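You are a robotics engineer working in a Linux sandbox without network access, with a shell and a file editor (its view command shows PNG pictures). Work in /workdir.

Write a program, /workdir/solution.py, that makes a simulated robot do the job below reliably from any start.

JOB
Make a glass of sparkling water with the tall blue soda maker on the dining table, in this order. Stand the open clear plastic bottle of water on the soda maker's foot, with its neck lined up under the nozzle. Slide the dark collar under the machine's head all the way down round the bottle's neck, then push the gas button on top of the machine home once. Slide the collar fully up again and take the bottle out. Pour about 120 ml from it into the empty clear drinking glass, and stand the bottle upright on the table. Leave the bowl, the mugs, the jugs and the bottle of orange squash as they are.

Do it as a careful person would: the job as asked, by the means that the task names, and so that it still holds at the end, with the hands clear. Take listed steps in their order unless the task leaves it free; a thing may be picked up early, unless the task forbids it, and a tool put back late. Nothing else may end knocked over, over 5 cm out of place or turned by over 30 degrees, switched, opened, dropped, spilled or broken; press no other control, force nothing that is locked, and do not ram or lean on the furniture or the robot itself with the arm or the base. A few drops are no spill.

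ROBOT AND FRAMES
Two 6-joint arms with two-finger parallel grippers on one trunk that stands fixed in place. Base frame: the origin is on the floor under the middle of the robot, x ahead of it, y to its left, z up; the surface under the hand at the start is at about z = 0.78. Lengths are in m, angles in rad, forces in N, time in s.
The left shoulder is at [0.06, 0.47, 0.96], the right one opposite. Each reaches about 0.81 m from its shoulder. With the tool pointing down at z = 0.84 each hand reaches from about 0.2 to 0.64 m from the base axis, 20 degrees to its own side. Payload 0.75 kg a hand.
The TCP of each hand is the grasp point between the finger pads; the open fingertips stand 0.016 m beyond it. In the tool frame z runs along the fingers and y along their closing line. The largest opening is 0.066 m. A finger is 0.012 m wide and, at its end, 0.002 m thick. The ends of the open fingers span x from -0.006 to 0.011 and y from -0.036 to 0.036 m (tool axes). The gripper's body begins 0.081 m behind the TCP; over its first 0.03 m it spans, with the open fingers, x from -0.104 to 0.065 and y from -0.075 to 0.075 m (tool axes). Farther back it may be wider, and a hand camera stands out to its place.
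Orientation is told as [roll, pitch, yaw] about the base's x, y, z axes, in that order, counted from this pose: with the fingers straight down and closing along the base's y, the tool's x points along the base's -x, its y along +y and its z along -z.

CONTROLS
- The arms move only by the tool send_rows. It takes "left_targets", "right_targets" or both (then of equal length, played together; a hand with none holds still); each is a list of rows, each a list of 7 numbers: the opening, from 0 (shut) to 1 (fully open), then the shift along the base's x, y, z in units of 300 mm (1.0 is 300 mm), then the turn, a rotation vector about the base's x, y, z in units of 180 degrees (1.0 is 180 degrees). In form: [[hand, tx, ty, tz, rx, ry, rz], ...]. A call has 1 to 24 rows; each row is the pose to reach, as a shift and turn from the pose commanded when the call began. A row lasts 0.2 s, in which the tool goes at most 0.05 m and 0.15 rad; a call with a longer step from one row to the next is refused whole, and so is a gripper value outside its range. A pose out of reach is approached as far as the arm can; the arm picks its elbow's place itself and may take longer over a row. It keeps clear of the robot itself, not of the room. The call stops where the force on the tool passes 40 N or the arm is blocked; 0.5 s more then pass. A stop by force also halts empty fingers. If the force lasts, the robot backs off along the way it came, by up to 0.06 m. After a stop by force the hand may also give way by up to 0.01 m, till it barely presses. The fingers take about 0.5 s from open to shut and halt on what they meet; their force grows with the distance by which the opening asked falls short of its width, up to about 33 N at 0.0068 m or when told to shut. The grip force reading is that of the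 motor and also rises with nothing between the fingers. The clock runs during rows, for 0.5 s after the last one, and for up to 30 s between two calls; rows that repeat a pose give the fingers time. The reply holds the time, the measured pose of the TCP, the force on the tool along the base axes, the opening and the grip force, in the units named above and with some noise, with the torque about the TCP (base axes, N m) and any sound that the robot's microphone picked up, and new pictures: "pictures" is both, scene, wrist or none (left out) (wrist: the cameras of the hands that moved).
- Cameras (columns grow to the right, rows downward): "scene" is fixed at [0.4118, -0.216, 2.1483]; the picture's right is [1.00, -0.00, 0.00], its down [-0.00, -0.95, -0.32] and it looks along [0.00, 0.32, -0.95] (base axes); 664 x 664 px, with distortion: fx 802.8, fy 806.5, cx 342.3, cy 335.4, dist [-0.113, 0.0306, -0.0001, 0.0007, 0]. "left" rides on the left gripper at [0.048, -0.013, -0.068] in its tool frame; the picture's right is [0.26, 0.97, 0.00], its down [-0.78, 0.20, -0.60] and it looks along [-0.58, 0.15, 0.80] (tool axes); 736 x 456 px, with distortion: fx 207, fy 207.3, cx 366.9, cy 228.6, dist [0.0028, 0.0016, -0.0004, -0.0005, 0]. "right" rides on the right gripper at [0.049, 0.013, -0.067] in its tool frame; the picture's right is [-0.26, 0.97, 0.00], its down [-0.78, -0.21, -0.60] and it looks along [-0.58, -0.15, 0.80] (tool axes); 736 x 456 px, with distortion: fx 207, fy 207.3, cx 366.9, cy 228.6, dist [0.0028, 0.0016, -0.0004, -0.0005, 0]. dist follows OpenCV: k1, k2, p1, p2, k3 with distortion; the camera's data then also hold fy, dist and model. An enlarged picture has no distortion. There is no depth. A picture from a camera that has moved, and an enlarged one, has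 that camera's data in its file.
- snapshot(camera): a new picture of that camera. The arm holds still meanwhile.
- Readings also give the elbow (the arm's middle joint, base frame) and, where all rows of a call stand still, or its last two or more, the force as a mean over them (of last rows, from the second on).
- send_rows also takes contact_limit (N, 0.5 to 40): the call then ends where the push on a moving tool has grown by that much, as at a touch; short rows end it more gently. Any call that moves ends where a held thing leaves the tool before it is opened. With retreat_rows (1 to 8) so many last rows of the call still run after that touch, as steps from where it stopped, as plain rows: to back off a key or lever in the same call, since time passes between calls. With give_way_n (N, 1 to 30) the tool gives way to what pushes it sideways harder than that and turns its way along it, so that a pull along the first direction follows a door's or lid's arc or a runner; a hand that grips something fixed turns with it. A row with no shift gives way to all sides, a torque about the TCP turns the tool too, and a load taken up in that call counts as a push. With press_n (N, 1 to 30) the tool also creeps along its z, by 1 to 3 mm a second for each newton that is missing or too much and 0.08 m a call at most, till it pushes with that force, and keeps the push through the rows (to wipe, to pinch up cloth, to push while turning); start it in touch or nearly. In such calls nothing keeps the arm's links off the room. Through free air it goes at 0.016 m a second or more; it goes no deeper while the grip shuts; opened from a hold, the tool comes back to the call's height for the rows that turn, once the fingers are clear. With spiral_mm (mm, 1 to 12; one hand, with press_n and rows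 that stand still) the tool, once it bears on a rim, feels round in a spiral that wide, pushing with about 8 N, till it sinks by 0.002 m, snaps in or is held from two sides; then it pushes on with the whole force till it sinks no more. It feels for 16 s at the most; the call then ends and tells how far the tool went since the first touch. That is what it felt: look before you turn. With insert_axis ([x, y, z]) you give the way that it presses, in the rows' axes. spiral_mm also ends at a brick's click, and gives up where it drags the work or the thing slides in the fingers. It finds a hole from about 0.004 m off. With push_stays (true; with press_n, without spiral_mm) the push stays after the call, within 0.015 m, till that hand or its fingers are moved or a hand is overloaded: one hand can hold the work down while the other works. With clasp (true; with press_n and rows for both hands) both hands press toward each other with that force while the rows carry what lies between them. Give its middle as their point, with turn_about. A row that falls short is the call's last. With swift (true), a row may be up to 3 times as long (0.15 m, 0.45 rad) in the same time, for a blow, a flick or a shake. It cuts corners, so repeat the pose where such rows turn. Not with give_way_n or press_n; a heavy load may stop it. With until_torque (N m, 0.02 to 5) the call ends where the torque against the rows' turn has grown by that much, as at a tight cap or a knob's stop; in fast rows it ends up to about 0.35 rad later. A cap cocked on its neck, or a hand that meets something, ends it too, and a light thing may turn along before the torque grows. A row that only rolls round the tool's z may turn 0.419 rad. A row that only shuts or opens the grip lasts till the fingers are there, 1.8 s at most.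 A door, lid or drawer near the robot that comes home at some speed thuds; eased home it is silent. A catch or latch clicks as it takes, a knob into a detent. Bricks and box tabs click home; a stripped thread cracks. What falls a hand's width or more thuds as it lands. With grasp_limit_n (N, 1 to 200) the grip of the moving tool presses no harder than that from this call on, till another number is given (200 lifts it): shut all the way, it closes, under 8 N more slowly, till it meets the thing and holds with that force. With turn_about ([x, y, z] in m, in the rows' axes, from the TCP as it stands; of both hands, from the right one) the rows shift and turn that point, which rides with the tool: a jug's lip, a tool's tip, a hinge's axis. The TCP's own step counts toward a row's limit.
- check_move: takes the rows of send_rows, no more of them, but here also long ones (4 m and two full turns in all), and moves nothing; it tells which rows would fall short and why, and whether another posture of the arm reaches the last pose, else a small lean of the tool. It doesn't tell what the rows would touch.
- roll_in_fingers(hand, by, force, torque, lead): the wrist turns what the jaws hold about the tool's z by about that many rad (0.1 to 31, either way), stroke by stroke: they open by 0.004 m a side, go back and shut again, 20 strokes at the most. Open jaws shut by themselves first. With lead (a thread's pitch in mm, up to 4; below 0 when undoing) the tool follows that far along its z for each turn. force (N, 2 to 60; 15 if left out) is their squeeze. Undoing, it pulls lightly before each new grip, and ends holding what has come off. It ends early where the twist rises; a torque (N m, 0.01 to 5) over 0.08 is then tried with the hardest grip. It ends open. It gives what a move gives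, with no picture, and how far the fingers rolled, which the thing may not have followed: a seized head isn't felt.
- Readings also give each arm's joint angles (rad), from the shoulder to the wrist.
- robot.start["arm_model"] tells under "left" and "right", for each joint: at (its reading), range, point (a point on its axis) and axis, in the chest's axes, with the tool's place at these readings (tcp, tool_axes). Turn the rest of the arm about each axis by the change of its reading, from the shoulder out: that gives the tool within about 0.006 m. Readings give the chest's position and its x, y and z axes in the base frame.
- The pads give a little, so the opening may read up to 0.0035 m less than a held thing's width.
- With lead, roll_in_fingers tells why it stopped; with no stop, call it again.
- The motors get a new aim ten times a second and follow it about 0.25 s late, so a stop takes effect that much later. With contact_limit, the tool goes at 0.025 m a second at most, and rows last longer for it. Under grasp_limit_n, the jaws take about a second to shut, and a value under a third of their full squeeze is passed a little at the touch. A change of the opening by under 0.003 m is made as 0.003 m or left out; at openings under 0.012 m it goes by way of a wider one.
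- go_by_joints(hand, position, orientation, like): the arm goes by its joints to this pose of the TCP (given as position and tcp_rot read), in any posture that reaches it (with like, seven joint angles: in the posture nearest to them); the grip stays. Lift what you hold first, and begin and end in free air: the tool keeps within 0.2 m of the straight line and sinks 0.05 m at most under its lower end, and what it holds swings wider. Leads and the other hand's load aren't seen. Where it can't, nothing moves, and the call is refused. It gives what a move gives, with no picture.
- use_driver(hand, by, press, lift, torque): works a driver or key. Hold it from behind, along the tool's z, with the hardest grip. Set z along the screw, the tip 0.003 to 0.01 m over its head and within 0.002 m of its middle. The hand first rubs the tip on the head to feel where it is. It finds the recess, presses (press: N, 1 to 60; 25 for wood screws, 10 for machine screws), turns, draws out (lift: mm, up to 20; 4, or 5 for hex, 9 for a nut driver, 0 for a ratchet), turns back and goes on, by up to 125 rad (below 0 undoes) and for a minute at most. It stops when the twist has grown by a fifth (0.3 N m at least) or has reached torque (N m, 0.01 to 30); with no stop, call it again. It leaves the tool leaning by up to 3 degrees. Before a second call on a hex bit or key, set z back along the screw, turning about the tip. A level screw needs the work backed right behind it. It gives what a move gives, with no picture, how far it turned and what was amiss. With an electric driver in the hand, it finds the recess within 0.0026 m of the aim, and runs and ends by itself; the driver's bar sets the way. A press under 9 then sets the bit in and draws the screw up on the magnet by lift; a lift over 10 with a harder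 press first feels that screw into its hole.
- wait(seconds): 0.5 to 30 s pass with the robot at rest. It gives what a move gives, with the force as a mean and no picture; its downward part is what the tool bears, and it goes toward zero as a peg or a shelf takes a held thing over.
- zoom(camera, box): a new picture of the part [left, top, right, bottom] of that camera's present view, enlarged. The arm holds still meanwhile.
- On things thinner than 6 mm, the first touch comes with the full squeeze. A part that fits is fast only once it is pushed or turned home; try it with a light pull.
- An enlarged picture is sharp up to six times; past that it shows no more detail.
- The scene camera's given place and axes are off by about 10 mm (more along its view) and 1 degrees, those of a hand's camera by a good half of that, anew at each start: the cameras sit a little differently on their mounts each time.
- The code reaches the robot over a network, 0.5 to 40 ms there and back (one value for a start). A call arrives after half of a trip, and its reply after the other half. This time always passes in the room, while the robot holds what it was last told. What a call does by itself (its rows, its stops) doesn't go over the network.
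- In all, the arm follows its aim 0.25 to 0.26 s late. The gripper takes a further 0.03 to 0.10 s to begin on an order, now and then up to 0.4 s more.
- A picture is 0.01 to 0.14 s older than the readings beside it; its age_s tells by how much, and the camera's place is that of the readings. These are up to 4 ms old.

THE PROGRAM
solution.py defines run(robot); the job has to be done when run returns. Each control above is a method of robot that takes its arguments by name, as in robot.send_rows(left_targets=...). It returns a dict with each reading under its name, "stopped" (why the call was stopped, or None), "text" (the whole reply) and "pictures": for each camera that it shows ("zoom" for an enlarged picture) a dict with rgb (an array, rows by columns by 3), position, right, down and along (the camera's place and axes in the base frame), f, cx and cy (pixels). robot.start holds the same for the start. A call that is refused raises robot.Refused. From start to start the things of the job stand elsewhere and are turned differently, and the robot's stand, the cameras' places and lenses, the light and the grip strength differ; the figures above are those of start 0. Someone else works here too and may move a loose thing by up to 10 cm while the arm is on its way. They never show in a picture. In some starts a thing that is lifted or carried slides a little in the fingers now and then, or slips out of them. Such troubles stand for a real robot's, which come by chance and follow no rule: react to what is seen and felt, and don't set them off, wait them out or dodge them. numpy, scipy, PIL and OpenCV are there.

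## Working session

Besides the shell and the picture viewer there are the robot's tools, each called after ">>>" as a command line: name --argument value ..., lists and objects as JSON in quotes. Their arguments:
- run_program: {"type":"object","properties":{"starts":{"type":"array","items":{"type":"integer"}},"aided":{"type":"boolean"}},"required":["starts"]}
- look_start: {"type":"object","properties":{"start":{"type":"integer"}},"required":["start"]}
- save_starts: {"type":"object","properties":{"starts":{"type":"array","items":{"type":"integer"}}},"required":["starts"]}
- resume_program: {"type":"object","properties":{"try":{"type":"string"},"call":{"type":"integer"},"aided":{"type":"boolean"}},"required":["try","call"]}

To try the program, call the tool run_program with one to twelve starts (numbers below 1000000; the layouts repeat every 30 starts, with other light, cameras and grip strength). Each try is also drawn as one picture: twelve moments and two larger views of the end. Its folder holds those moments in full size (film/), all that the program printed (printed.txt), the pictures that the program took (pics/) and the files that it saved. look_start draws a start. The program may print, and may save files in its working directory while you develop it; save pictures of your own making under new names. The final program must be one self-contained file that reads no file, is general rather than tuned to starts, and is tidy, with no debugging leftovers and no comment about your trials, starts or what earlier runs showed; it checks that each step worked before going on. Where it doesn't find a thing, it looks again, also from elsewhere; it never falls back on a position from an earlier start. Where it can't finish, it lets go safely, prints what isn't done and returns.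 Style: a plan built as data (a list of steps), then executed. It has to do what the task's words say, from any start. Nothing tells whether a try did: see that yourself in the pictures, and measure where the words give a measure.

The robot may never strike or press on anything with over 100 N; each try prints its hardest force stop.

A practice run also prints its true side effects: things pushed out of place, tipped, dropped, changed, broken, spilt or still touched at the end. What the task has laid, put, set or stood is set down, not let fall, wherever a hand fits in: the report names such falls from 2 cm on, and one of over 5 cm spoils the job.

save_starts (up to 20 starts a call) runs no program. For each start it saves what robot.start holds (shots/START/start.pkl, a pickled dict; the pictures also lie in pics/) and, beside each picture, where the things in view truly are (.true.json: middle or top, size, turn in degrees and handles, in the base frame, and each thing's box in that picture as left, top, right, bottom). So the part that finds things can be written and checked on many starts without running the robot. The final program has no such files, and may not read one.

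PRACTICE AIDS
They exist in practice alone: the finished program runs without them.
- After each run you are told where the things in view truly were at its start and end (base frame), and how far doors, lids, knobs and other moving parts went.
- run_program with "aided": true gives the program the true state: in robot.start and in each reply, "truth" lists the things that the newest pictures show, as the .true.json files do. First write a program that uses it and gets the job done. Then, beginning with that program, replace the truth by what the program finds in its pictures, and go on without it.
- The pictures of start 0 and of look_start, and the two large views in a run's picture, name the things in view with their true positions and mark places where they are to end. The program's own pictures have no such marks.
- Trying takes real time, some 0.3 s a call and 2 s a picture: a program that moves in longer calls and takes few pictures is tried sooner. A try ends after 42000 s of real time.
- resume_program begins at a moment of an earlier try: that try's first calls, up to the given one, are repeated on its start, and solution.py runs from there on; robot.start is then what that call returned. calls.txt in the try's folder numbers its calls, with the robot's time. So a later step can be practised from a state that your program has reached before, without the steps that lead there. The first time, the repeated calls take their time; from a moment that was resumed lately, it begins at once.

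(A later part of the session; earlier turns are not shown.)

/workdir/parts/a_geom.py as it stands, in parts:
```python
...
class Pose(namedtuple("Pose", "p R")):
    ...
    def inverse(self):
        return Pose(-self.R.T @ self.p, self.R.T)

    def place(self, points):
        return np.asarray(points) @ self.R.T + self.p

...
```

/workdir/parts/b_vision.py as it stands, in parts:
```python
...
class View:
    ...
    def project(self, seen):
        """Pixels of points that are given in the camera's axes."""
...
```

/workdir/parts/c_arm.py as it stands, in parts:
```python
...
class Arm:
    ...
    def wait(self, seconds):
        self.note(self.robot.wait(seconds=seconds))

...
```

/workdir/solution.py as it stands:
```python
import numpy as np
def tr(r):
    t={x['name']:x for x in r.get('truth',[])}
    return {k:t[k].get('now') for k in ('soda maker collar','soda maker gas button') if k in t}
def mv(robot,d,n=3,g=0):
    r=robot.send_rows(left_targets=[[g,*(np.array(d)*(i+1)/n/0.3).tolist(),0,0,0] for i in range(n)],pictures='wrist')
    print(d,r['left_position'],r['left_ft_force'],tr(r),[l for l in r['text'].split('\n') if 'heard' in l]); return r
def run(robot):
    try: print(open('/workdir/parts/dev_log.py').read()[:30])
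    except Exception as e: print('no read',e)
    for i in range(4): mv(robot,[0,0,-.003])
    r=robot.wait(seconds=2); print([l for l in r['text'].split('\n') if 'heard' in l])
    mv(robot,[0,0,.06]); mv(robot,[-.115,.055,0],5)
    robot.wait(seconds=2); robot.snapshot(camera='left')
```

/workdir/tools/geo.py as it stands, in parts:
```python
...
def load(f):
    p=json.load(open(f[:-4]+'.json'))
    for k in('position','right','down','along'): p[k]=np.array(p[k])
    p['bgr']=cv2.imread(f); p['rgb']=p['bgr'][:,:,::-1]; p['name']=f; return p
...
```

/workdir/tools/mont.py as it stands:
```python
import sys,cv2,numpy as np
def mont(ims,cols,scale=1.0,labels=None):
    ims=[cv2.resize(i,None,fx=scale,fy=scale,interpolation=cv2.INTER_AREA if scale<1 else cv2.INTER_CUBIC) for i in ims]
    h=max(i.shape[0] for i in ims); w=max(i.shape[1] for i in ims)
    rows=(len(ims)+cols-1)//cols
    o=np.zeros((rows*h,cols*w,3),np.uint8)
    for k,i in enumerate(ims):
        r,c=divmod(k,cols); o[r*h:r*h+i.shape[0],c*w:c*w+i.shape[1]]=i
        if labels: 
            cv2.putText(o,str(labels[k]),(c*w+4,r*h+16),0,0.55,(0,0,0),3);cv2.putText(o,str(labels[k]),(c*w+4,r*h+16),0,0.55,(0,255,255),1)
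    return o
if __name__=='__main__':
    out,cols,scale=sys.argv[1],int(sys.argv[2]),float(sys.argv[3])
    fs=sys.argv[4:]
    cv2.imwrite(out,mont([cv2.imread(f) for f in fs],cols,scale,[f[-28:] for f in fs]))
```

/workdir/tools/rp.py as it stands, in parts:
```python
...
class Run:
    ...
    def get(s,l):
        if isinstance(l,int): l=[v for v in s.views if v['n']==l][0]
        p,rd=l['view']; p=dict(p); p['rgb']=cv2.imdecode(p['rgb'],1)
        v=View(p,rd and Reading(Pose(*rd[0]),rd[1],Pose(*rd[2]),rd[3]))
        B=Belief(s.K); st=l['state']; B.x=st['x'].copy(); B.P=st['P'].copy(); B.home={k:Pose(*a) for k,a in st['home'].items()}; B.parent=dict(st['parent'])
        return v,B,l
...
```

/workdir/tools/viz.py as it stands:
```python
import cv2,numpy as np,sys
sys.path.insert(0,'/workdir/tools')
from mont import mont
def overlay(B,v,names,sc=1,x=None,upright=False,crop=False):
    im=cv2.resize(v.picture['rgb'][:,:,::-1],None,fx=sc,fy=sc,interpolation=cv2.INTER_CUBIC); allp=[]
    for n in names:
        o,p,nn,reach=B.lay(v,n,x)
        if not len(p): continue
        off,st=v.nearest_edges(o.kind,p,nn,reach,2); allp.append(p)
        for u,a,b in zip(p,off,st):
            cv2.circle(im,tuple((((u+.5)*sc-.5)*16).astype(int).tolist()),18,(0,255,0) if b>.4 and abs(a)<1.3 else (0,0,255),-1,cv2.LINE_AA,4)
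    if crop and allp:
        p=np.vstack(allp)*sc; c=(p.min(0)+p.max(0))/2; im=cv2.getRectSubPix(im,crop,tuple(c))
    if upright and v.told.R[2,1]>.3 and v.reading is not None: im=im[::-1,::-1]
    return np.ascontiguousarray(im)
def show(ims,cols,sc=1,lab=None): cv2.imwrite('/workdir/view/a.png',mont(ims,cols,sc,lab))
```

>>> resume_program --try "009_start0" --call 107 --aided true

```text
start 0: the program ran to its end; ended at 126 s after 9 calls; force stops 0; side effects: none; picture: runs/010_start0/film.png
truly, at the start (base frame, m): soda bottle middle [0.362, -0.013, 0.894], turned 2.0 degrees; soda maker's seat top [0.59, 0.2, 0.795], turned -90.0 degrees; soda maker collar middle [0.585, 0.2, 1.15], slid to 0.0006 (shut 0.0, open 0.095); soda maker gas button middle [0.61, 0.2, 1.236], slid to -0.0 (shut 0.0, open 0.004); juice glass middle [0.521, 0.448, 0.828], turned 114.0 degrees; dining table top [0.44, -0.08, 0.78], turned 90.0 degrees
truly, at the end (base frame, m): soda bottle middle [0.59, 0.205, 0.91], turned 31.0 degrees; soda maker collar middle [0.585, 0.2, 1.058], slid to 0.0924 (shut 0.0, open 0.095); soda maker gas button middle [0.61, 0.2, 1.236], slid to -0.0 (shut 0.0, open 0.004); juice glass middle [0.521, 0.448, 0.828], turned 114.0 degrees; dining table top [0.44, -0.08, 0.78], turned 90.0 degrees; soda maker middle [0.625, 0.2, 1.006], turned -90.0 degrees
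truly, parts that move: soda maker collar slides from 0 (shut) to 95 (open) mm: 0.6 at the start, 0.6 to 92.4 on the way, 92.4 at the end; soda maker gas button slides from 0 (shut) to 4 (open) mm: -0 at the start, -0 to 4 on the way, -0 at the end


# ---- DEV
import pickle, co
[0, 0, -0.003] [0.6004, 0.2056, 1.2489] [20.2, -10.2, 17.1] {'soda maker collar': 0.0923, 'soda maker gas button': 0.004} []
[0, 0, -0.003] [0.5996, 0.2061, 1.2489] [19.6, -8.4, 17.0] {'soda maker collar': 0.0923, 'soda maker gas button': 0.004} []
[0, 0, -0.003] [0.5991, 0.2064, 1.2489] [17.6, -8.3, 18.7] {'soda maker collar': 0.0923, 'soda maker gas button': 0.004} []
[0, 0, -0.003] [0.5981, 0.2069, 1.2486] [18.0, -8.6, 18.7] {'soda maker collar': 0.0924, 'soda maker gas button': 0.004} []
[]
[0, 0, 0.06] [0.5966, 0.2076, 1.3067] [-19.9, 10.6, -20.9] {'soda maker collar': 0.0924, 'soda maker gas button': -0.0} []
[-0.115, 0.055, 0] [0.4881, 0.258, 1.302] [12.1, -5.7, 13.8] {'soda maker collar': 0.0924, 'soda maker gas button': -0.0} []
```

```bash
cd /workdir; ls runs/010_start0 runs/010_start0/pics; cat runs/010_start0/calls.txt | tail -12; python3 - <<'E'
import cv2,glob,sys
sys.path.insert(0,'/workdir/tools')
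from mont import mont
f=sorted(glob.glob('/workdir/runs/010_start0/pics/*left.png'))
cv2.imwrite('/workdir/view/a.png',mont([cv2.imread(x)[::-1,::-1].copy() for x in f[-2:]],2,1,f[-2:]))
E
```

```text
runs/010_start0:
calls.txt
film
film.png
pics
printed.txt
solution.py

runs/010_start0/pics:
126_left.json
126_left.png
127_left.json
127_left.png
128_left.json
128_left.png
129_left.json
129_left.png
130_left.json
130_left.png
133_left.json
133_left.png
134_left.json
134_left.png
136_left.json
136_left.png
105 112.0 s snapshot
106 113.2 s send_rows
107 113.2 s snapshot
108 114.4 s send_rows
109 115.5 s send_rows
110 116.7 s send_rows
111 117.8 s send_rows
112 120.4 s wait
113 121.5 s send_rows
114 123.1 s send_rows
115 125.6 s wait
116 125.6 s snapshot
```

View /workdir/view/a.png

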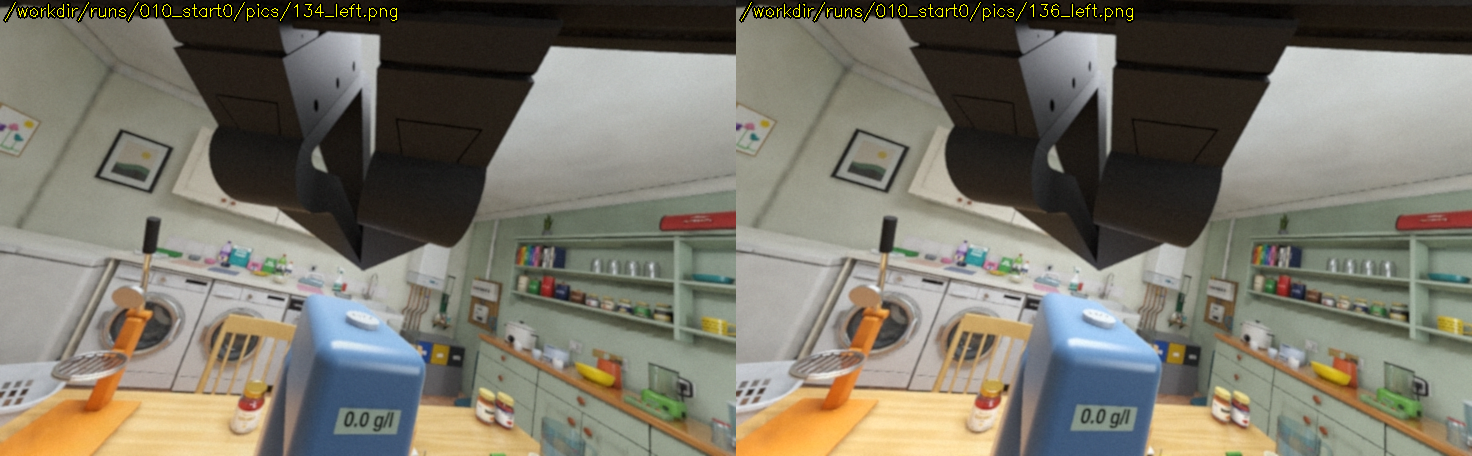

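```bash
cd /workdir; cat > /tmp/exp.py <<'E'
import numpy as np, pickle
def tr(r):
    t={x['name']:x for x in r.get('truth',[])}
    return {k:t[k].get('now',t[k].get('centre')) for k in ('soda maker collar','soda maker gas button','soda bottle') if k in t}
def mv(robot,d,n=3,g=0,pic='wrist'):
    r=robot.send_rows(left_targets=[[g,*(np.array(d)*(i+1)/n/0.3).tolist(),0,0,0] for i in range(n)],pictures=pic)
    print(d,r['left_position'],r['left_ft_force'],tr(r),[l for l in r['text'].split('\n') if 'heard' in l]); return r
def run(robot):
    L=pickle.load(open('/workdir/runs/009_start0/log.pkl','rb'))['log']
    for i in range(3): mv(robot,[0,0,-.005],pic='both')
    mv(robot,[0,0,.015],pic='both')
    for l in L:
        if l['k']!='view' and 80<l['n']<=114:
            r=getattr(robot,l['k'])(**l['kw']); print(l['n'],r['left_position'],[x for x in r['text'].split('\n') if 'heard' in x])
            if l['n']==106: mv(robot,[0,0,-.004]); mv(robot,[0,0,.004])
    print(tr(robot.snapshot(camera='left')))
E
cp /tmp/exp.py solution.py
```

```text
(no output)
```

>>> resume_program --try "009_start0" --call 80 --aided true

```text
start 0: the program ran to its end; ended at 124 s after 28 calls; force stops 0; side effects: none; picture: runs/011_start0/film.png
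truly, at the start (base frame, m): soda bottle middle [0.362, -0.013, 0.894], turned 2.0 degrees; soda maker's seat top [0.59, 0.2, 0.795], turned -90.0 degrees; soda maker collar middle [0.585, 0.2, 1.15], slid to 0.0006 (shut 0.0, open 0.095); soda maker gas button middle [0.61, 0.2, 1.236], slid to -0.0 (shut 0.0, open 0.004); juice glass middle [0.521, 0.448, 0.828], turned 114.0 degrees; dining table top [0.44, -0.08, 0.78], turned 90.0 degrees
truly, at the end (base frame, m): soda bottle middle [0.59, 0.205, 0.91], turned 31.0 degrees; soda maker collar middle [0.585, 0.2, 1.056], slid to 0.095 (shut 0.0, open 0.095); soda maker gas button middle [0.61, 0.2, 1.236], slid to -0.0 (shut 0.0, open 0.004); juice glass middle [0.521, 0.448, 0.828], turned 114.0 degrees; dining table top [0.44, -0.08, 0.78], turned 90.0 degrees; soda maker middle [0.625, 0.2, 1.006], turned -90.0 degrees
truly, parts that move: soda maker collar slides from 0 (shut) to 95 (open) mm: 0.6 at the start, 0.6 to 95 on the way, 95 at the end; soda maker gas button slides from 0 (shut) to 4 (open) mm: -0 at the start, -0 to 4 on the way, -0 at the end
[0, 0, -0.005] [0.5293, 0.191, 1.0252] [0.6, -9.1, 14.2] {'soda maker collar': 0.095, 'soda maker gas button': -0.0, 'soda bottle': [0.59, 0.205, 0.91]} []
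[0, 0, -0.005] [0.5293, 0.1909, 1.0251] [-0.5, -7.8, 17.0] {'soda maker collar': 0.095, 'soda maker gas button': -0.0, 'soda bottle': [0.59, 0.205, 0.91]} []
[0, 0, -0.005] [0.5294, 0.1909, 1.0249] [-1.3, -7.5, 18.7] {'soda maker collar': 0.095, 'soda maker gas button': -0.0, 'soda bottle': [0.59, 0.205, 0.91]} []
[0, 0, 0.015] [0.529, 0.1912, 1.0253] [1.5, -7.6, 6.5] {'soda maker collar': 0.095, 'soda maker gas button': -0.0, 'soda bottle': [0.59, 0.205, 0.91]} []
82 [0.534, 0.2009, 1.0136] []
83 [0.4533, 0.2386, 1.0248] []
85 [0.4232, 0.2736, 1.1802] []
86 [0.4228, 0.2747, 1.1838] []
88 [0.422, 0.2737, 1.1854] []
89 [0.4914, 0.2596, 1.2731] []
90 [0.4904, 0.2596, 1.2746] []
91 [0.4898, 0.2564, 1.2762] []
92 [0.4903, 0.2567, 1.2692] []
94 [0.6067, 0.2012, 1.2642] []
95 [0.603, 0.2016, 1.2736] []
96 [0.6055, 0.1998, 1.2681] []
97 [0.6063, 0.2012, 1.2681] []
98 [0.6055, 0.2028, 1.2679] []
100 [0.6041, 0.2048, 1.2652] []
102 [0.6038, 0.2046, 1.2558] []
104 [0.6019, 0.2051, 1.2528] []
106 [0.6016, 0.2048, 1.2493] ['heard: click']
[0, 0, -0.004] [0.6001, 0.2062, 1.2487] [18.4, -7.6, 13.4] {'soda maker collar': 0.095, 'soda maker gas button': 0.004, 'soda bottle': [0.59, 0.205, 0.91]} []
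[0, 0, 0.004] [0.5986, 0.2064, 1.2507] [-11.0, 5.7, -11.9] {'soda maker collar': 0.095, 'soda maker gas button': 0.0021, 'soda bottle': [0.59, 0.205, 0.91]} []
108 [0.5985, 0.2061, 1.2516] []
111 [0.6072, 0.2027, 1.2839] []
113 [0.4842, 0.2649, 1.2781] []
{'soda maker collar': 0.095, 'soda maker gas button': -0.0, 'soda bottle': [0.59, 0.205, 0.91]}
```

```bash
cd /workdir; cat > tools/last.py <<'E'
import cv2,glob,sys
sys.path.insert(0,'/workdir/tools')
from mont import mont
d=glob.glob(f'/workdir/runs/{sys.argv[1]}*')[0]; cam=sys.argv[2]; cols=int(sys.argv[3]); sc=float(sys.argv[4])
f=sorted(glob.glob(f'{d}/pics/*{cam}.png')); f=eval('f['+sys.argv[5]+']')
flip=len(sys.argv)>6
cv2.imwrite('/workdir/view/a.png',mont([(cv2.imread(x)[::-1,::-1].copy() if flip else cv2.imread(x)) for x in f],cols,sc,[x.split('/')[-1] for x in f]))
E
python3 tools/last.py 011 left 2 1 -2: f
```

```text
(no output)
```

View /workdir/view/a.png

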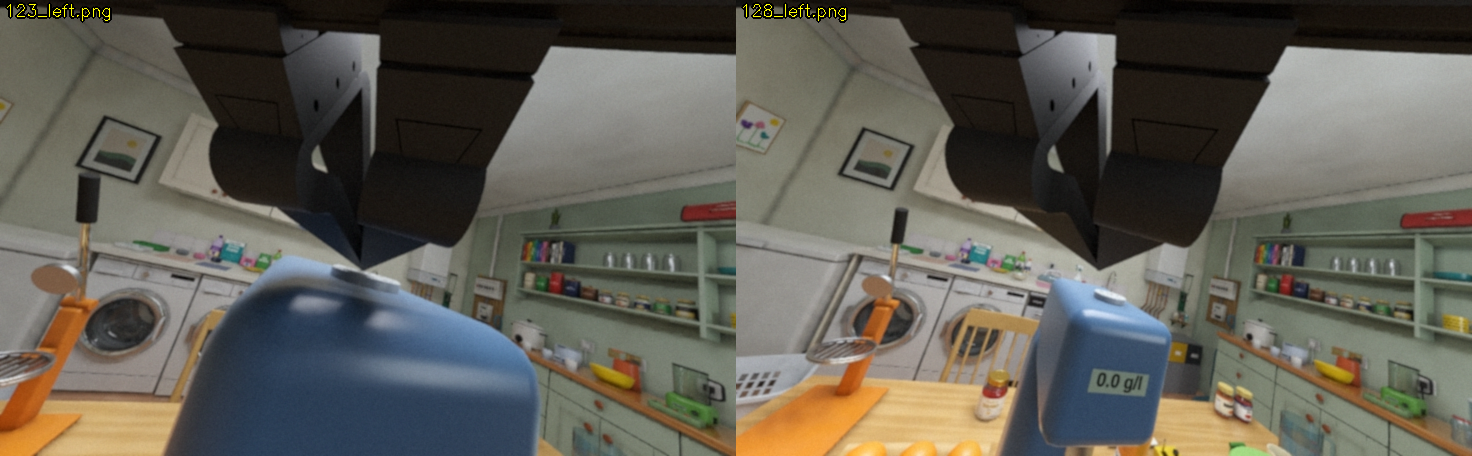

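```bash
cd /workdir; cat > /tmp/exp.py <<'E'
import numpy as np, pickle
def tr(r):
    t={x['name']:x for x in r.get('truth',[])}
    return {k:t[k].get('now',(t[k].get('centre'),t[k].get('tilt'))) for k in ('soda maker collar','soda maker gas button','soda bottle') if k in t}
def mv(robot,d,n=3,g=0,pic='wrist'):
    r=robot.send_rows(left_targets=[[g,*(np.array(d)*(i+1)/n/0.3).tolist(),0,0,0] for i in range(n)],pictures=pic)
    print(d,r['left_position'],r['left_ft_force'],tr(r),[l for l in r['text'].split('\n') if 'heard' in l]); return r
def zoom(robot):
    r=robot.zoom(camera='scene',box=[385,245,505,365]); print('zoom',tr(r),{k:v for k,v in r['pictures']['zoom'].items() if k!='rgb'}, r['pictures']['zoom']['rgb'].shape)
def run(robot):
    L=pickle.load(open('/workdir/runs/009_start0/log.pkl','rb'))['log']
    zoom(robot)
    mv(robot,[0,-.006,0]); zoom(robot)
    for l in L:
        if l['k']!='view' and 48<l['n']<=143:
            r=getattr(robot,l['k'])(**l['kw']); print(l['n'],r['left_position'],[x for x in r['text'].split('\n') if 'heard' in x])
            if l['n'] in (50,53,57): zoom(robot)
            if l['n']==57: mv(robot,[0,.006,0],g=1)
            if l['n']==79: mv(robot,[0,0,-.01]); mv(robot,[0,0,.01]); zoom(robot)
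            if l['n']==106: mv(robot,[0,0,-.006]); robot.wait(seconds=3); zoom(robot); mv(robot,[0,0,.006])
            if l['n'] in (113,116,143): print(tr(robot.snapshot(camera='left')))
E
cp /tmp/exp.py solution.py; python3 - <<'E'
import sys; sys.path.insert(0,'/workdir/tools')
from rp import *
R=Run('009'); v,B,l=R.get(R.views[1]); print(v.project(v.told.inverse().place(np.array([[.6,.215,.795],[.6,.215,1.02],[.52,.15,.795]]))))
E
```

```text
[[447.49951813 348.0589352 ]
 [465.98075879 302.46849607]
 [403.4551741  383.90546532]]
```

```bash
cd /workdir; sed -i 's/\[385,245,505,365\]/[390,275,510,395]/' solution.py
```

```text
(no output)
```

>>> resume_program --try "009_start0" --call 48 --aided true

```text
start 0: the program ran to its end; ended at 160 s after 85 calls; force stops 0; side effects: none; picture: runs/012_start0/film.png
truly, at the start (base frame, m): soda bottle middle [0.362, -0.013, 0.894], turned 2.0 degrees; soda maker's seat top [0.59, 0.2, 0.795], turned -90.0 degrees; soda maker collar middle [0.585, 0.2, 1.15], slid to 0.0006 (shut 0.0, open 0.095); soda maker gas button middle [0.61, 0.2, 1.236], slid to -0.0 (shut 0.0, open 0.004); juice glass middle [0.521, 0.448, 0.828], turned 114.0 degrees; dining table top [0.44, -0.08, 0.78], turned 90.0 degrees
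truly, at the end (base frame, m): soda bottle middle [0.589, 0.199, 0.91], turned 31.0 degrees; soda maker collar middle [0.583, 0.2, 1.15], slid to 0.0009 (shut 0.0, open 0.095); soda maker gas button middle [0.608, 0.199, 1.236], slid to -0.0 (shut 0.0, open 0.004); juice glass middle [0.521, 0.448, 0.828], turned 114.0 degrees; dining table top [0.44, -0.08, 0.78], turned 90.0 degrees; soda maker middle [0.623, 0.199, 1.006], turned -90.0 degrees; breakfast bowl middle [0.67, 0.43, 0.81], turned 90.0 degrees
truly, parts that move: soda maker collar slides from 0 (shut) to 95 (open) mm: 0.6 at the start, 0.6 to 95 on the way, 0.9 at the end; soda maker gas button slides from 0 (shut) to 4 (open) mm: -0 at the start, -0 to 4 on the way, -0 at the end
2.4, 'cy': 334.1, 'age_s': 0.103} (664, 664, 3)
82 [0.5338, 0.2008, 1.014] []
83 [0.4536, 0.2391, 1.0248] []
85 [0.4232, 0.2722, 1.1798] []
86 [0.423, 0.2748, 1.1836] []
88 [0.4223, 0.2739, 1.1849] []
89 [0.4915, 0.2601, 1.2731] []
90 [0.4904, 0.2589, 1.2742] []
91 [0.491, 0.2561, 1.2749] []
92 [0.4903, 0.2565, 1.2696] []
94 [0.6067, 0.2009, 1.2641] []
95 [0.6042, 0.2015, 1.2708] []
96 [0.6053, 0.2011, 1.2701] []
97 [0.6063, 0.2006, 1.2674] []
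98 [0.6046, 0.2032, 1.2713] []
100 [0.6044, 0.2048, 1.2644] []
102 [0.6037, 0.2058, 1.2559] []
104 [0.6016, 0.205, 1.2528] []
106 [0.6013, 0.2054, 1.2491] ['heard: click']
[0, 0, -0.006] [0.5999, 0.2062, 1.2487] [19.9, -8.5, 18.3] {'soda maker collar': 0.095, 'soda maker gas button': 0.004, 'soda bottle': ([0.59, 0.199, 0.91], 0)} []
zoom {'soda maker collar': 0.095, 'soda maker gas button': 0.004, 'soda bottle': ([0.59, 0.199, 0.91], 0)} {'position': array([ 0.4118, -0.216 ,  2.1483]), 'right': array([ 1.    , -0.0041,  0.    ]), 'down': array([-0.0039, -0.9478, -0.3189]), 'along': array([ 0.0013,  0.3189, -0.9478]), 'f': 4411.8, 'cx': -262.4, 'cy': 334.1, 'age_s': 0.083} (664, 664, 3)
[0, 0, 0.006] [0.598, 0.2071, 1.252] [-12.9, 7.7, -13.3] {'soda maker collar': 0.095, 'soda maker gas button': 0.0008, 'soda bottle': ([0.59, 0.199, 0.91], 0)} []
108 [0.5976, 0.2071, 1.2533] []
111 [0.6068, 0.2023, 1.2837] []
113 [0.4837, 0.2643, 1.2786] []
{'soda maker collar': 0.095, 'soda maker gas button': -0.0, 'soda bottle': ([0.59, 0.199, 0.91], 0)}
115 [0.4836, 0.2644, 1.2779] []
116 [0.3905, 0.2874, 1.0764] []
{'soda maker collar': 0.095, 'soda maker gas button': -0.0, 'soda bottle': ([0.59, 0.199, 0.91], 0)}
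118 [0.4295, 0.246, 1.0255] []
119 [0.4304, 0.2453, 1.0243] []
121 [0.4946, 0.2132, 1.0171] []
122 [0.4958, 0.2122, 1.0214] []
123 [0.4954, 0.2132, 1.0194] []
124 [0.4961, 0.2138, 1.0207] []
125 [0.4954, 0.2121, 1.023] []
127 [0.5064, 0.205, 1.0227] []
128 [0.5175, 0.1981, 1.0234] []
129 [0.5296, 0.1915, 1.0241] []
130 [0.529, 0.1924, 1.0211] []
131 [0.5291, 0.1926, 1.0221] []
132 [0.5291, 0.192, 1.0244] []
133 [0.5284, 0.1915, 1.021] []
134 [0.5291, 0.1909, 1.0228] []
135 [0.5294, 0.1906, 1.0259] []
136 [0.5293, 0.1908, 1.0264] []
137 [0.5294, 0.1913, 1.0514] []
138 [0.5293, 0.1916, 1.0791] []
139 [0.5292, 0.192, 1.1005] []
140 [0.5281, 0.1925, 1.1187] []
142 [0.5253, 0.194, 1.1346] []
143 [0.4379, 0.2443, 1.1384] []
{'soda maker collar': 0.0009, 'soda maker gas button': -0.0, 'soda bottle': ([0.589, 0.199, 0.91], 0)}
```

```bash
cd /workdir; grep -v '^$' runs/012_start0/printed.txt | cut -c1-220 | head -45; python3 tools/last.py 012 left 3 0.8 -3: f; cp view/a.png view/b.png; python3 tools/last.py 012 zoom 4 0.7 :
```

```text
zoom {'soda maker collar': 0.0006, 'soda maker gas button': -0.0, 'soda bottle': ([0.59, 0.2, 0.916], 1)} {'position': array([ 0.4118, -0.216 ,  2.1483]), 'right': array([ 1.    , -0.0041,  0.    ]), 'down': array([-0.00
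[0, -0.006, 0] [0.5913, 0.1869, 1.0203] [-7.4, 3.9, -11.1] {'soda maker collar': 0.0006, 'soda maker gas button': -0.0, 'soda bottle': ([0.592, 0.196, 0.92], 1)} []
zoom {'soda maker collar': 0.0006, 'soda maker gas button': -0.0, 'soda bottle': ([0.592, 0.196, 0.92], 1)} {'position': array([ 0.4118, -0.216 ,  2.1483]), 'right': array([ 1.    , -0.0041,  0.    ]), 'down': array([-0.
49 [0.5906, 0.1871, 1.0134] []
50 [0.5906, 0.1863, 1.0108] []
zoom {'soda maker collar': 0.0007, 'soda maker gas button': -0.0, 'soda bottle': ([0.59, 0.198, 0.911], 1)} {'position': array([ 0.4118, -0.216 ,  2.1483]), 'right': array([ 1.    , -0.0041,  0.    ]), 'down': array([-0.
53 [0.5903, 0.1848, 1.0091] []
zoom {'soda maker collar': 0.0007, 'soda maker gas button': -0.0, 'soda bottle': ([0.59, 0.199, 0.91], 0)} {'position': array([ 0.4118, -0.216 ,  2.1483]), 'right': array([ 1.    , -0.0041,  0.    ]), 'down': array([-0.0
55 [0.5734, 0.1934, 1.0052] []
56 [0.5542, 0.2037, 1.0115] []
57 [0.5351, 0.213, 1.0119] []
zoom {'soda maker collar': 0.0007, 'soda maker gas button': -0.0, 'soda bottle': ([0.59, 0.199, 0.91], 0)} {'position': array([ 0.4118, -0.216 ,  2.1483]), 'right': array([ 1.    , -0.0041,  0.    ]), 'down': array([-0.0
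[0, 0.006, 0] [0.5339, 0.2172, 1.012] [13.4, -8.2, -4.4] {'soda maker collar': 0.0007, 'soda maker gas button': -0.0, 'soda bottle': ([0.59, 0.199, 0.91], 0)} []
59 [0.4468, 0.2649, 1.0151] []
61 [0.443, 0.2378, 1.1153] []
62 [0.4417, 0.2367, 1.1178] []
63 [0.4415, 0.2387, 1.1245] []
65 [0.4425, 0.2397, 1.1262] []
66 [0.4958, 0.2139, 1.1207] []
67 [0.4982, 0.2126, 1.1198] []
69 [0.5088, 0.2056, 1.1188] []
70 [0.519, 0.1985, 1.1205] []
71 [0.5301, 0.1927, 1.121] []
73 [0.5314, 0.192, 1.121] []
75 [0.5296, 0.1919, 1.1156] []
76 [0.5294, 0.1914, 1.0843] []
77 [0.5295, 0.1914, 1.0658] []
78 [0.5293, 0.1912, 1.0505] []
79 [0.5293, 0.1909, 1.0286] []
[0, 0, -0.01] [0.5293, 0.1906, 1.0251] [-0.9, -8.1, 18.5] {'soda maker collar': 0.095, 'soda maker gas button': -0.0, 'soda bottle': ([0.59, 0.199, 0.91], 0)} []
[0, 0, 0.01] [0.529, 0.1909, 1.0253] [1.2, -7.6, 7.6] {'soda maker collar': 0.095, 'soda maker gas button': -0.0, 'soda bottle': ([0.59, 0.199, 0.91], 0)} []
zoom {'soda maker collar': 0.095, 'soda maker gas button': -0.0, 'soda bottle': ([0.59, 0.199, 0.91], 0)} {'position': array([ 0.4118, -0.216 ,  2.1483]), 'right': array([ 1.    , -0.0041,  0.    ]), 'down': array([-0.00
82 [0.5338, 0.2008, 1.014] []
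83 [0.4536, 0.2391, 1.0248] []
85 [0.4232, 0.2722, 1.1798] []
86 [0.423, 0.2748, 1.1836] []
88 [0.4223, 0.2739, 1.1849] []
89 [0.4915, 0.2601, 1.2731] []
90 [0.4904, 0.2589, 1.2742] []
91 [0.491, 0.2561, 1.2749] []
92 [0.4903, 0.2565, 1.2696] []
94 [0.6067, 0.2009, 1.2641] []
95 [0.6042, 0.2015, 1.2708] []
96 [0.6053, 0.2011, 1.2701] []
97 [0.6063, 0.2006, 1.2674] []
```

View /workdir/view/b.png

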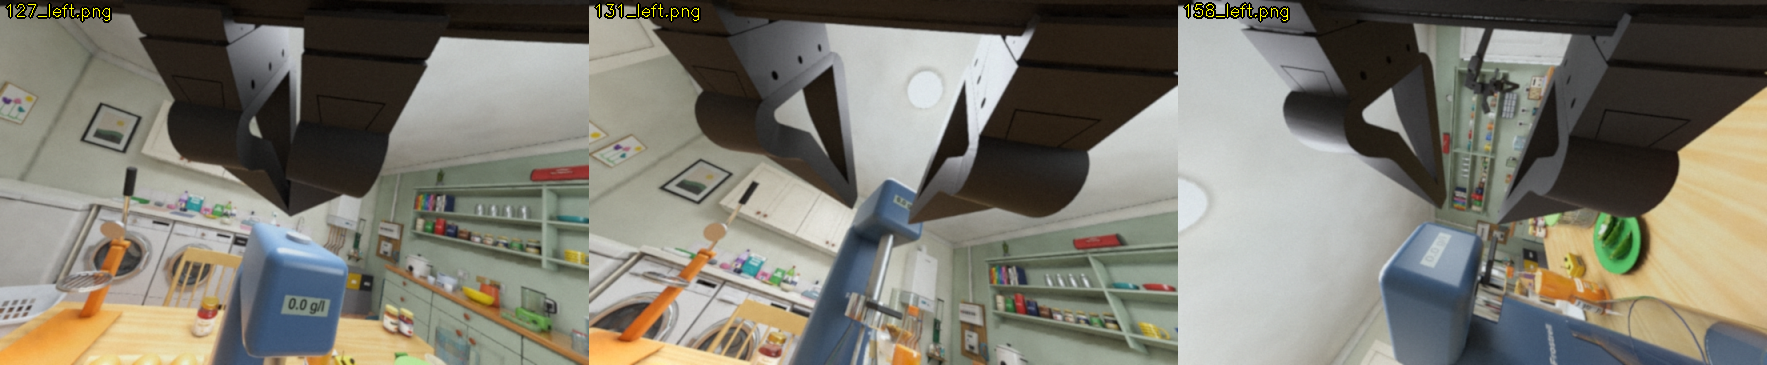

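View /workdir/view/a.png

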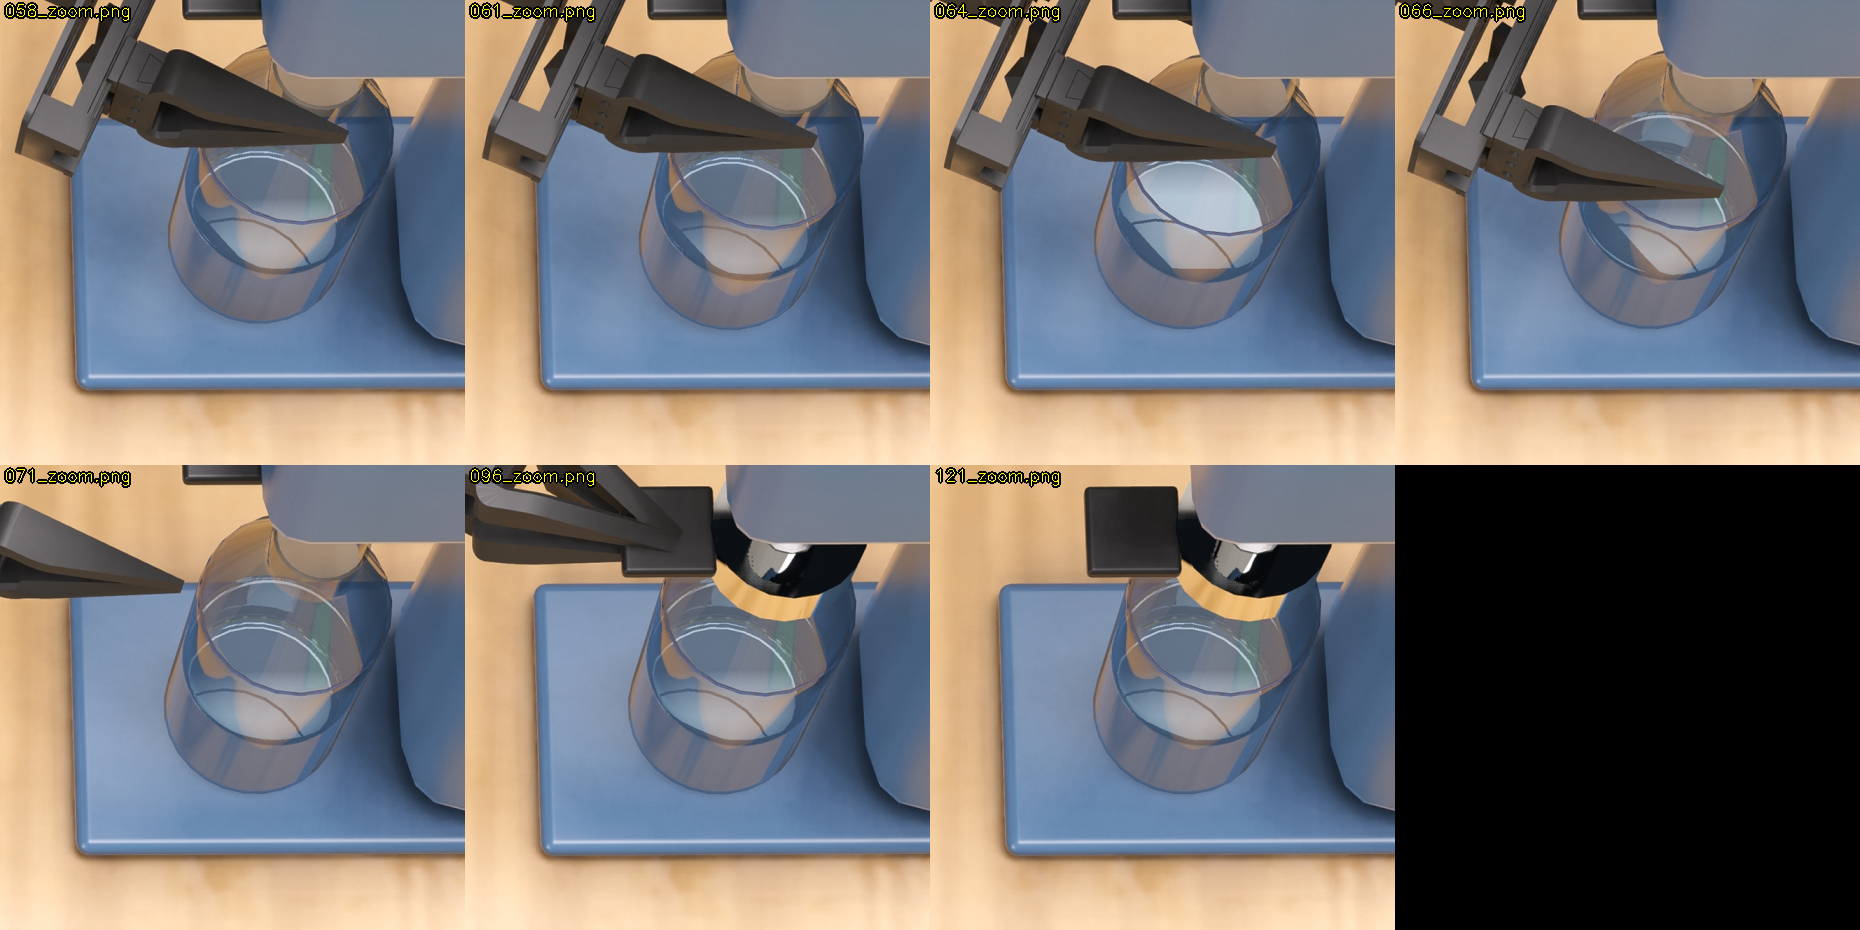

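```bash
cd /workdir; grep -n snapshot runs/012_start0/calls.txt | tail -4; cat > solution.py <<'E'
import numpy as np, pickle
def tr(r):
    t={x['name']:x for x in r.get('truth',[])}
    return {k:t[k].get('now',(t[k].get('centre'),t[k].get('tilt'))) for k in ('soda maker collar','soda maker gas button','soda bottle') if k in t}
def mv(robot,d,n=3,g=0,pic='wrist'):
    r=robot.send_rows(left_targets=[[g,*(np.array(d)*(i+1)/n/0.3).tolist(),0,0,0] for i in range(n)],pictures=pic)
    print(d,r['left_position'],r['left_ft_force'],tr(r),[l for l in r['text'].split('\n') if 'heard' in l]); return r
def run(robot):
    robot.zoom(camera='left',box=[280,20,420,130])
    for hold in (15,0):
        mv(robot,[.128,-.063,0],6)
        mv(robot,[0,0,-.055],3)
        if hold: print(robot.wait(seconds=hold)['text'])
        mv(robot,[0,0,.055],3)
        mv(robot,[-.128,.063,0],6)
        robot.zoom(camera='left',box=[280,20,420,130])
    robot.wait(seconds=30)
    robot.zoom(camera='left',box=[280,20,420,130])
    robot.zoom(camera='scene',box=[440,210,560,330])
E
```

```text
48:48 51.6 s snapshot
106:106 125.0 s snapshot
109:109 129.0 s snapshot
133:133 159.6 s snapshot
```

>>> resume_program --try "012_start0" --call 106 --aided true

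```text
start 0: the program ran to its end; ended at 183 s after 15 calls; force stops 0; side effects: none; picture: runs/013_start0/film.png
truly, at the start (base frame, m): soda bottle middle [0.362, -0.013, 0.894], turned 2.0 degrees; soda maker's seat top [0.59, 0.2, 0.795], turned -90.0 degrees; soda maker collar middle [0.585, 0.2, 1.15], slid to 0.0006 (shut 0.0, open 0.095); soda maker gas button middle [0.61, 0.2, 1.236], slid to -0.0 (shut 0.0, open 0.004); juice glass middle [0.521, 0.448, 0.828], turned 114.0 degrees; dining table top [0.44, -0.08, 0.78], turned 90.0 degrees
truly, at the end (base frame, m): soda bottle middle [0.59, 0.199, 0.91], turned 31.0 degrees; soda maker collar middle [0.585, 0.2, 1.056], slid to 0.095 (shut 0.0, open 0.095); soda maker gas button middle [0.61, 0.2, 1.236], slid to -0.0 (shut 0.0, open 0.004); juice glass middle [0.521, 0.448, 0.828], turned 114.0 degrees; dining table top [0.44, -0.08, 0.78], turned 90.0 degrees; soda maker middle [0.625, 0.2, 1.006], turned -90.0 degrees
truly, parts that move: soda maker collar slides from 0 (shut) to 95 (open) mm: 0.6 at the start, 0.6 to 95 on the way, 95 at the end; soda maker gas button slides from 0 (shut) to 4 (open) mm: -0 at the start, -0 to 4 on the way, -0 at the end
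[0.128, -0.063, 0] [0.6058, 0.2045, 1.2825] [-23.0, 10.5, -21.0] {'soda maker collar': 0.095, 'soda maker gas button': -0.0, 'soda bottle': ([0.59, 0.199, 0.91], 0)} []
[0, 0, -0.055] [0.6032, 0.2057, 1.2482] [15.0, -7.6, 22.3] {'soda maker collar': 0.095, 'soda maker gas button': 0.004, 'soda bottle': ([0.59, 0.199, 0.91], 0)} ['heard: click']
clock: 143.5
left_position: [0.6022, 0.2065, 1.2478]
left_tcp_rot: [-0.199, -1.161, -0.255]
left_ft_force: [4.1, -1.8, 14.6]
left_mean force: [9.14, -4.8, 17.62]
left_ft_torque: [-0.03, 0.03, 0.0]
left_opening: 0.0
left_grasp_force: 23.4
left_joint angles: [0.443, 0.255, 0.0, 1.009, 0.038, 0.71, 0.045]
left_elbow: [0.1801, 0.4131, 1.2351]
right_position: [0.2999, -0.47, 1.1585]
right_tcp_rot: [-0.002, 0.008, 0.004]
right_ft_force: [-0.4, 0.2, 0.7]
right_mean force: [-0.11, 0.08, -0.07]
right_ft_torque: [-0.01, 0.02, -0.01]
right_opening: 0.066
right_grasp_force: 0.1
right_joint angles: [0.002, -0.335, 0.0, 1.583, -0.002, 1.904, -0.003]
right_elbow: [0.0168, -0.47, 1.2632]
chest position: [-0.0001, 0.0001, 0.96]
chest axes: [[1.0, 0.0, 0.0002], [0.0, 1.0, 0.0001], [-0.0002, -0.0001, 1.0]]
[0, 0, 0.055] [0.6061, 0.2045, 1.2825] [-22.7, 11.0, -20.1] {'soda maker collar': 0.095, 'soda maker gas button': -0.0, 'soda bottle': ([0.59, 0.199, 0.91], 0)} []
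[-0.128, 0.063, 0] [0.4832, 0.2637, 1.2797] [12.2, -5.9, 13.5] {'soda maker collar': 0.095, 'soda maker gas button': -0.0, 'soda bottle': ([0.59, 0.199, 0.91], 0)} []
[0.128, -0.063, 0] [0.6054, 0.2063, 1.2842] [-22.1, 11.3, -21.3] {'soda maker collar': 0.095, 'soda maker gas button': -0.0, 'soda bottle': ([0.59, 0.199, 0.91], 0)} []
[0, 0, -0.055] [0.6041, 0.207, 1.248] [15.4, -6.8, 23.7] {'soda maker collar': 0.095, 'soda maker gas button': 0.004, 'soda bottle': ([0.59, 0.199, 0.91], 0)} ['heard: click']
[0, 0, 0.055] [0.6057, 0.2046, 1.2825] [-23.6, 11.1, -20.7] {'soda maker collar': 0.095, 'soda maker gas button': -0.0, 'soda bottle': ([0.59, 0.199, 0.91], 0)} []
[-0.128, 0.063, 0] [0.4838, 0.2636, 1.2786] [12.2, -5.4, 12.7] {'soda maker collar': 0.095, 'soda maker gas button': -0.0, 'soda bottle': ([0.59, 0.199, 0.91], 0)} []
```

```bash
cd /workdir; python3 tools/last.py 013 zoom 5 0.5 : f
```

```text
(no output)
```

View /workdir/view/a.png

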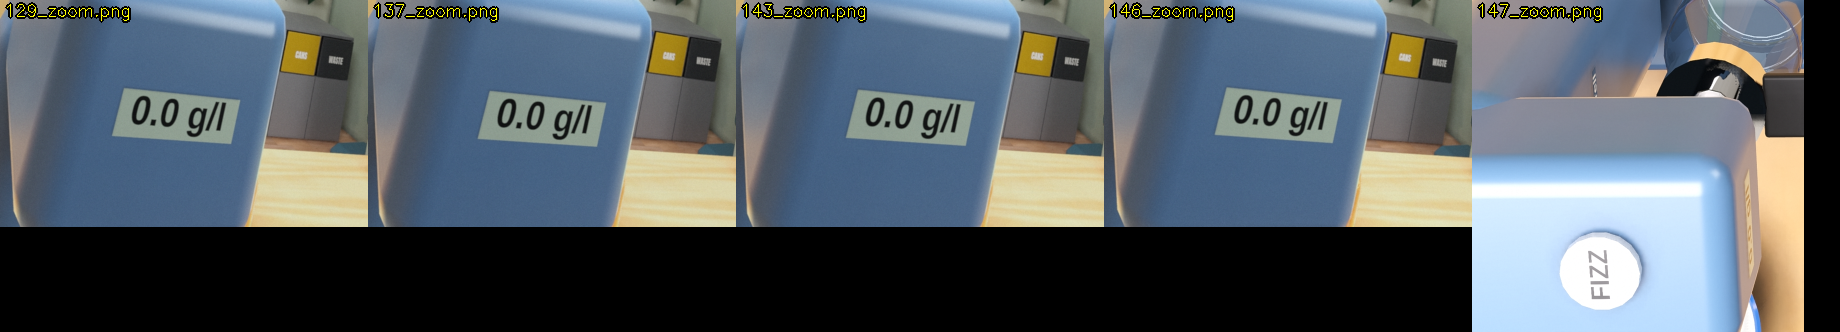

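```bash
cd /workdir; cat tools/t_scene.py; python3 - <<'E'
import json,numpy as np
for s in range(30):
    T=json.load(open(f'/workdir/shots/{s}/pics/000_scene.true.json')); T=T if isinstance(T,list) else T.get('things',T)
    d={t['name']:t for t in T}; seat=d["soda maker's seat"]['top']; b=d['soda bottle']['centre']; g=d['juice glass']['centre']
    near=[(n,t['centre'][:2],t['size']) for n,t in d.items() if 'centre' in t and 'size' in t and t['centre'][0]-max(t['size'][:2])/2<0.60 and n not in('soda bottle','juice glass','soda maker') and t['centre'][2]>.77 and -.35<t['centre'][1]<.7]
    print(s,seat[1],b[:2],g[:2],'g-seat',np.round(np.subtract(g,seat)[:2],3),near)
E
cat > solution.py <<'E'
import numpy as np
def run(robot):
    T={t['name']:t for t in robot.start['truth']}
    p=robot.start['pictures']['scene']; R=np.array([p['right'],p['down'],p['along']])
    for n in ('soda maker','soda bottle','juice glass'):
        c=R@(np.array(T[n]['centre'])-p['position']); u=np.array([p['cx'],p['cy']])+p['f']*c[:2]/c[2]
        u=np.clip(u,110,554)
        robot.zoom(camera='scene',box=[int(u[0]-110),int(u[1]-110),int(u[0]+110),int(u[1]+110)])
E
```

```text
import sys,json,pickle,time
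exec(open('/workdir/parts/a_geom.py').read()+open('/workdir/parts/b_vision.py').read())
for s in range(int(sys.argv[1]),int(sys.argv[2])):
    r=pickle.load(open(f'/workdir/shots/{s}/start.pkl','rb')); T={t['name']:t for t in json.load(open(f'/workdir/shots/{s}/pics/000_scene.true.json'))['things']}
    B=Belief(); K=Linkage(r); t0=time.time()
    rd=Reading(tool_reading(r),K.forward(K.joints(r))[1],r['left_opening'])
    v=View(r['pictures']['left'],rd); sh=B.observe(v,'fingers',.3); o=f'{s} fing {sh:.2f} {(B.x[6:9]*1000).round(1)}'
    v=View(r['pictures']['scene'])
    c=B.sweep(v,'machine',(.42,-.3),(.8,.6),step=.01,blur=3); B.stand('machine',c[0][1],.03); sh=B.observe(v,'machine',.3)
    m=B.pose('machine'); e=m.p-T["soda maker's seat"]['top']; o+=f' mach {c[0][0]:.2f} {sh:.2f} {(e[:2]*1000).round(0)} yaw {np.degrees(heading_of(m.R[:,0])):.1f}'
    for n,tn,h in(('bottle','soda bottle',NECK),('glass','juice glass',0)):
        c=B.sweep(v,n,(.27,-.35),(.65,.62),h); nx=next(k for k in c if np.linalg.norm(k[1].p-c[0][1].p)>.05)
        B.stand(n,c[0][1],.005); sh=B.observe(v,n,.3)
        tr=np.array(T[tn]['centre'])[:2] if tn in T else np.nan
        rel=m.R.T@(B.pose(n).p-m.p)
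        o+=f' | {n} {c[0][0]:.2f} next {nx[0]:.2f}{nx[1].p[:2].round(2)} sh {sh:.2f} err {((B.pose(n).p[:2]-tr-e[:2])*1000).round(0)}'
    print(o,round(time.time()-t0,1),flush=True)
0 0.2 [0.362, -0.013] [0.521, 0.448] g-seat [-0.069  0.248] []
1 0.2 [0.35, 0.02] [0.437, 0.345] g-seat [-0.153  0.145] []
2 0.2 [0.355, 0.042] [0.338, 0.342] g-seat [-0.252  0.142] []
3 0.2 [0.402, 0.005] [0.382, 0.353] g-seat [-0.208  0.153] []
4 0.2 [0.399, 0.123] [0.494, 0.386] g-seat [-0.096  0.186] []
5 0.2 [0.415, 0.088] [0.361, 0.302] g-seat [-0.229  0.102] []
6 0.2 [0.526, -0.095] [0.391, 0.236] g-seat [-0.199  0.036] []
7 0.2 [0.39, -0.097] [0.336, 0.462] g-seat [-0.254  0.262] []
8 0.2 [0.47, 0.021] [0.335, 0.461] g-seat [-0.255  0.261] []
9 0.2 [0.471, -0.087] [0.392, 0.394] g-seat [-0.198  0.194] []
10 0.2 [0.495, -0.121] [0.444, 0.412] g-seat [-0.146  0.212] []
11 0.2 [0.462, -0.025] [0.424, 0.411] g-seat [-0.166  0.211] []
12 0.25 [0.527, 0.092] [0.413, 0.396] g-seat [-0.177  0.146] []
13 0.2 [0.4, 0.077] [0.35, 0.435] g-seat [-0.24   0.235] []
14 0.2 [0.381, 0.001] [0.343, 0.259] g-seat [-0.247  0.059] []
15 0.25 [0.346, 0.047] [0.326, 0.349] g-seat [-0.264  0.099] []
16 0.3 [0.434, -0.045] [0.407, 0.322] g-seat [-0.183  0.022] []
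17 0.3 [0.375, 0.045] [0.431, 0.339] g-seat [-0.159  0.039] []
18 0.2 [0.451, -0.059] [0.378, 0.376] g-seat [-0.212  0.176] []
19 0.2 [0.368, -0.103] [0.528, 0.429] g-seat [-0.062  0.229] []
20 0.2 [0.344, 0.104] [0.492, 0.397] g-seat [-0.098  0.197] []
21 0.2 [0.538, 0.042] [0.525, 0.362] g-seat [-0.065  0.162] []
22 0.2 [0.528, -0.012] [0.435, 0.329] g-seat [-0.155  0.129] []
23 0.25 [0.354, 0.065] [0.446, 0.415] g-seat [-0.144  0.165] []
24 0.2 [0.407, 0.026] [0.516, 0.399] g-seat [-0.074  0.199] []
25 0.2 [0.392, 0.071] [0.484, 0.333] g-seat [-0.106  0.133] []
26 0.2 [0.481, -0.097] [0.479, 0.324] g-seat [-0.111  0.124] []
27 0.2 [0.355, 0.085] [0.453, 0.443] g-seat [-0.137  0.243] []
28 0.2 [0.517, 0.034] [0.445, 0.352] g-seat [-0.145  0.152] []
29 0.2 [0.425, 0.112] [0.543, 0.393] g-seat [-0.047  0.193] []
```

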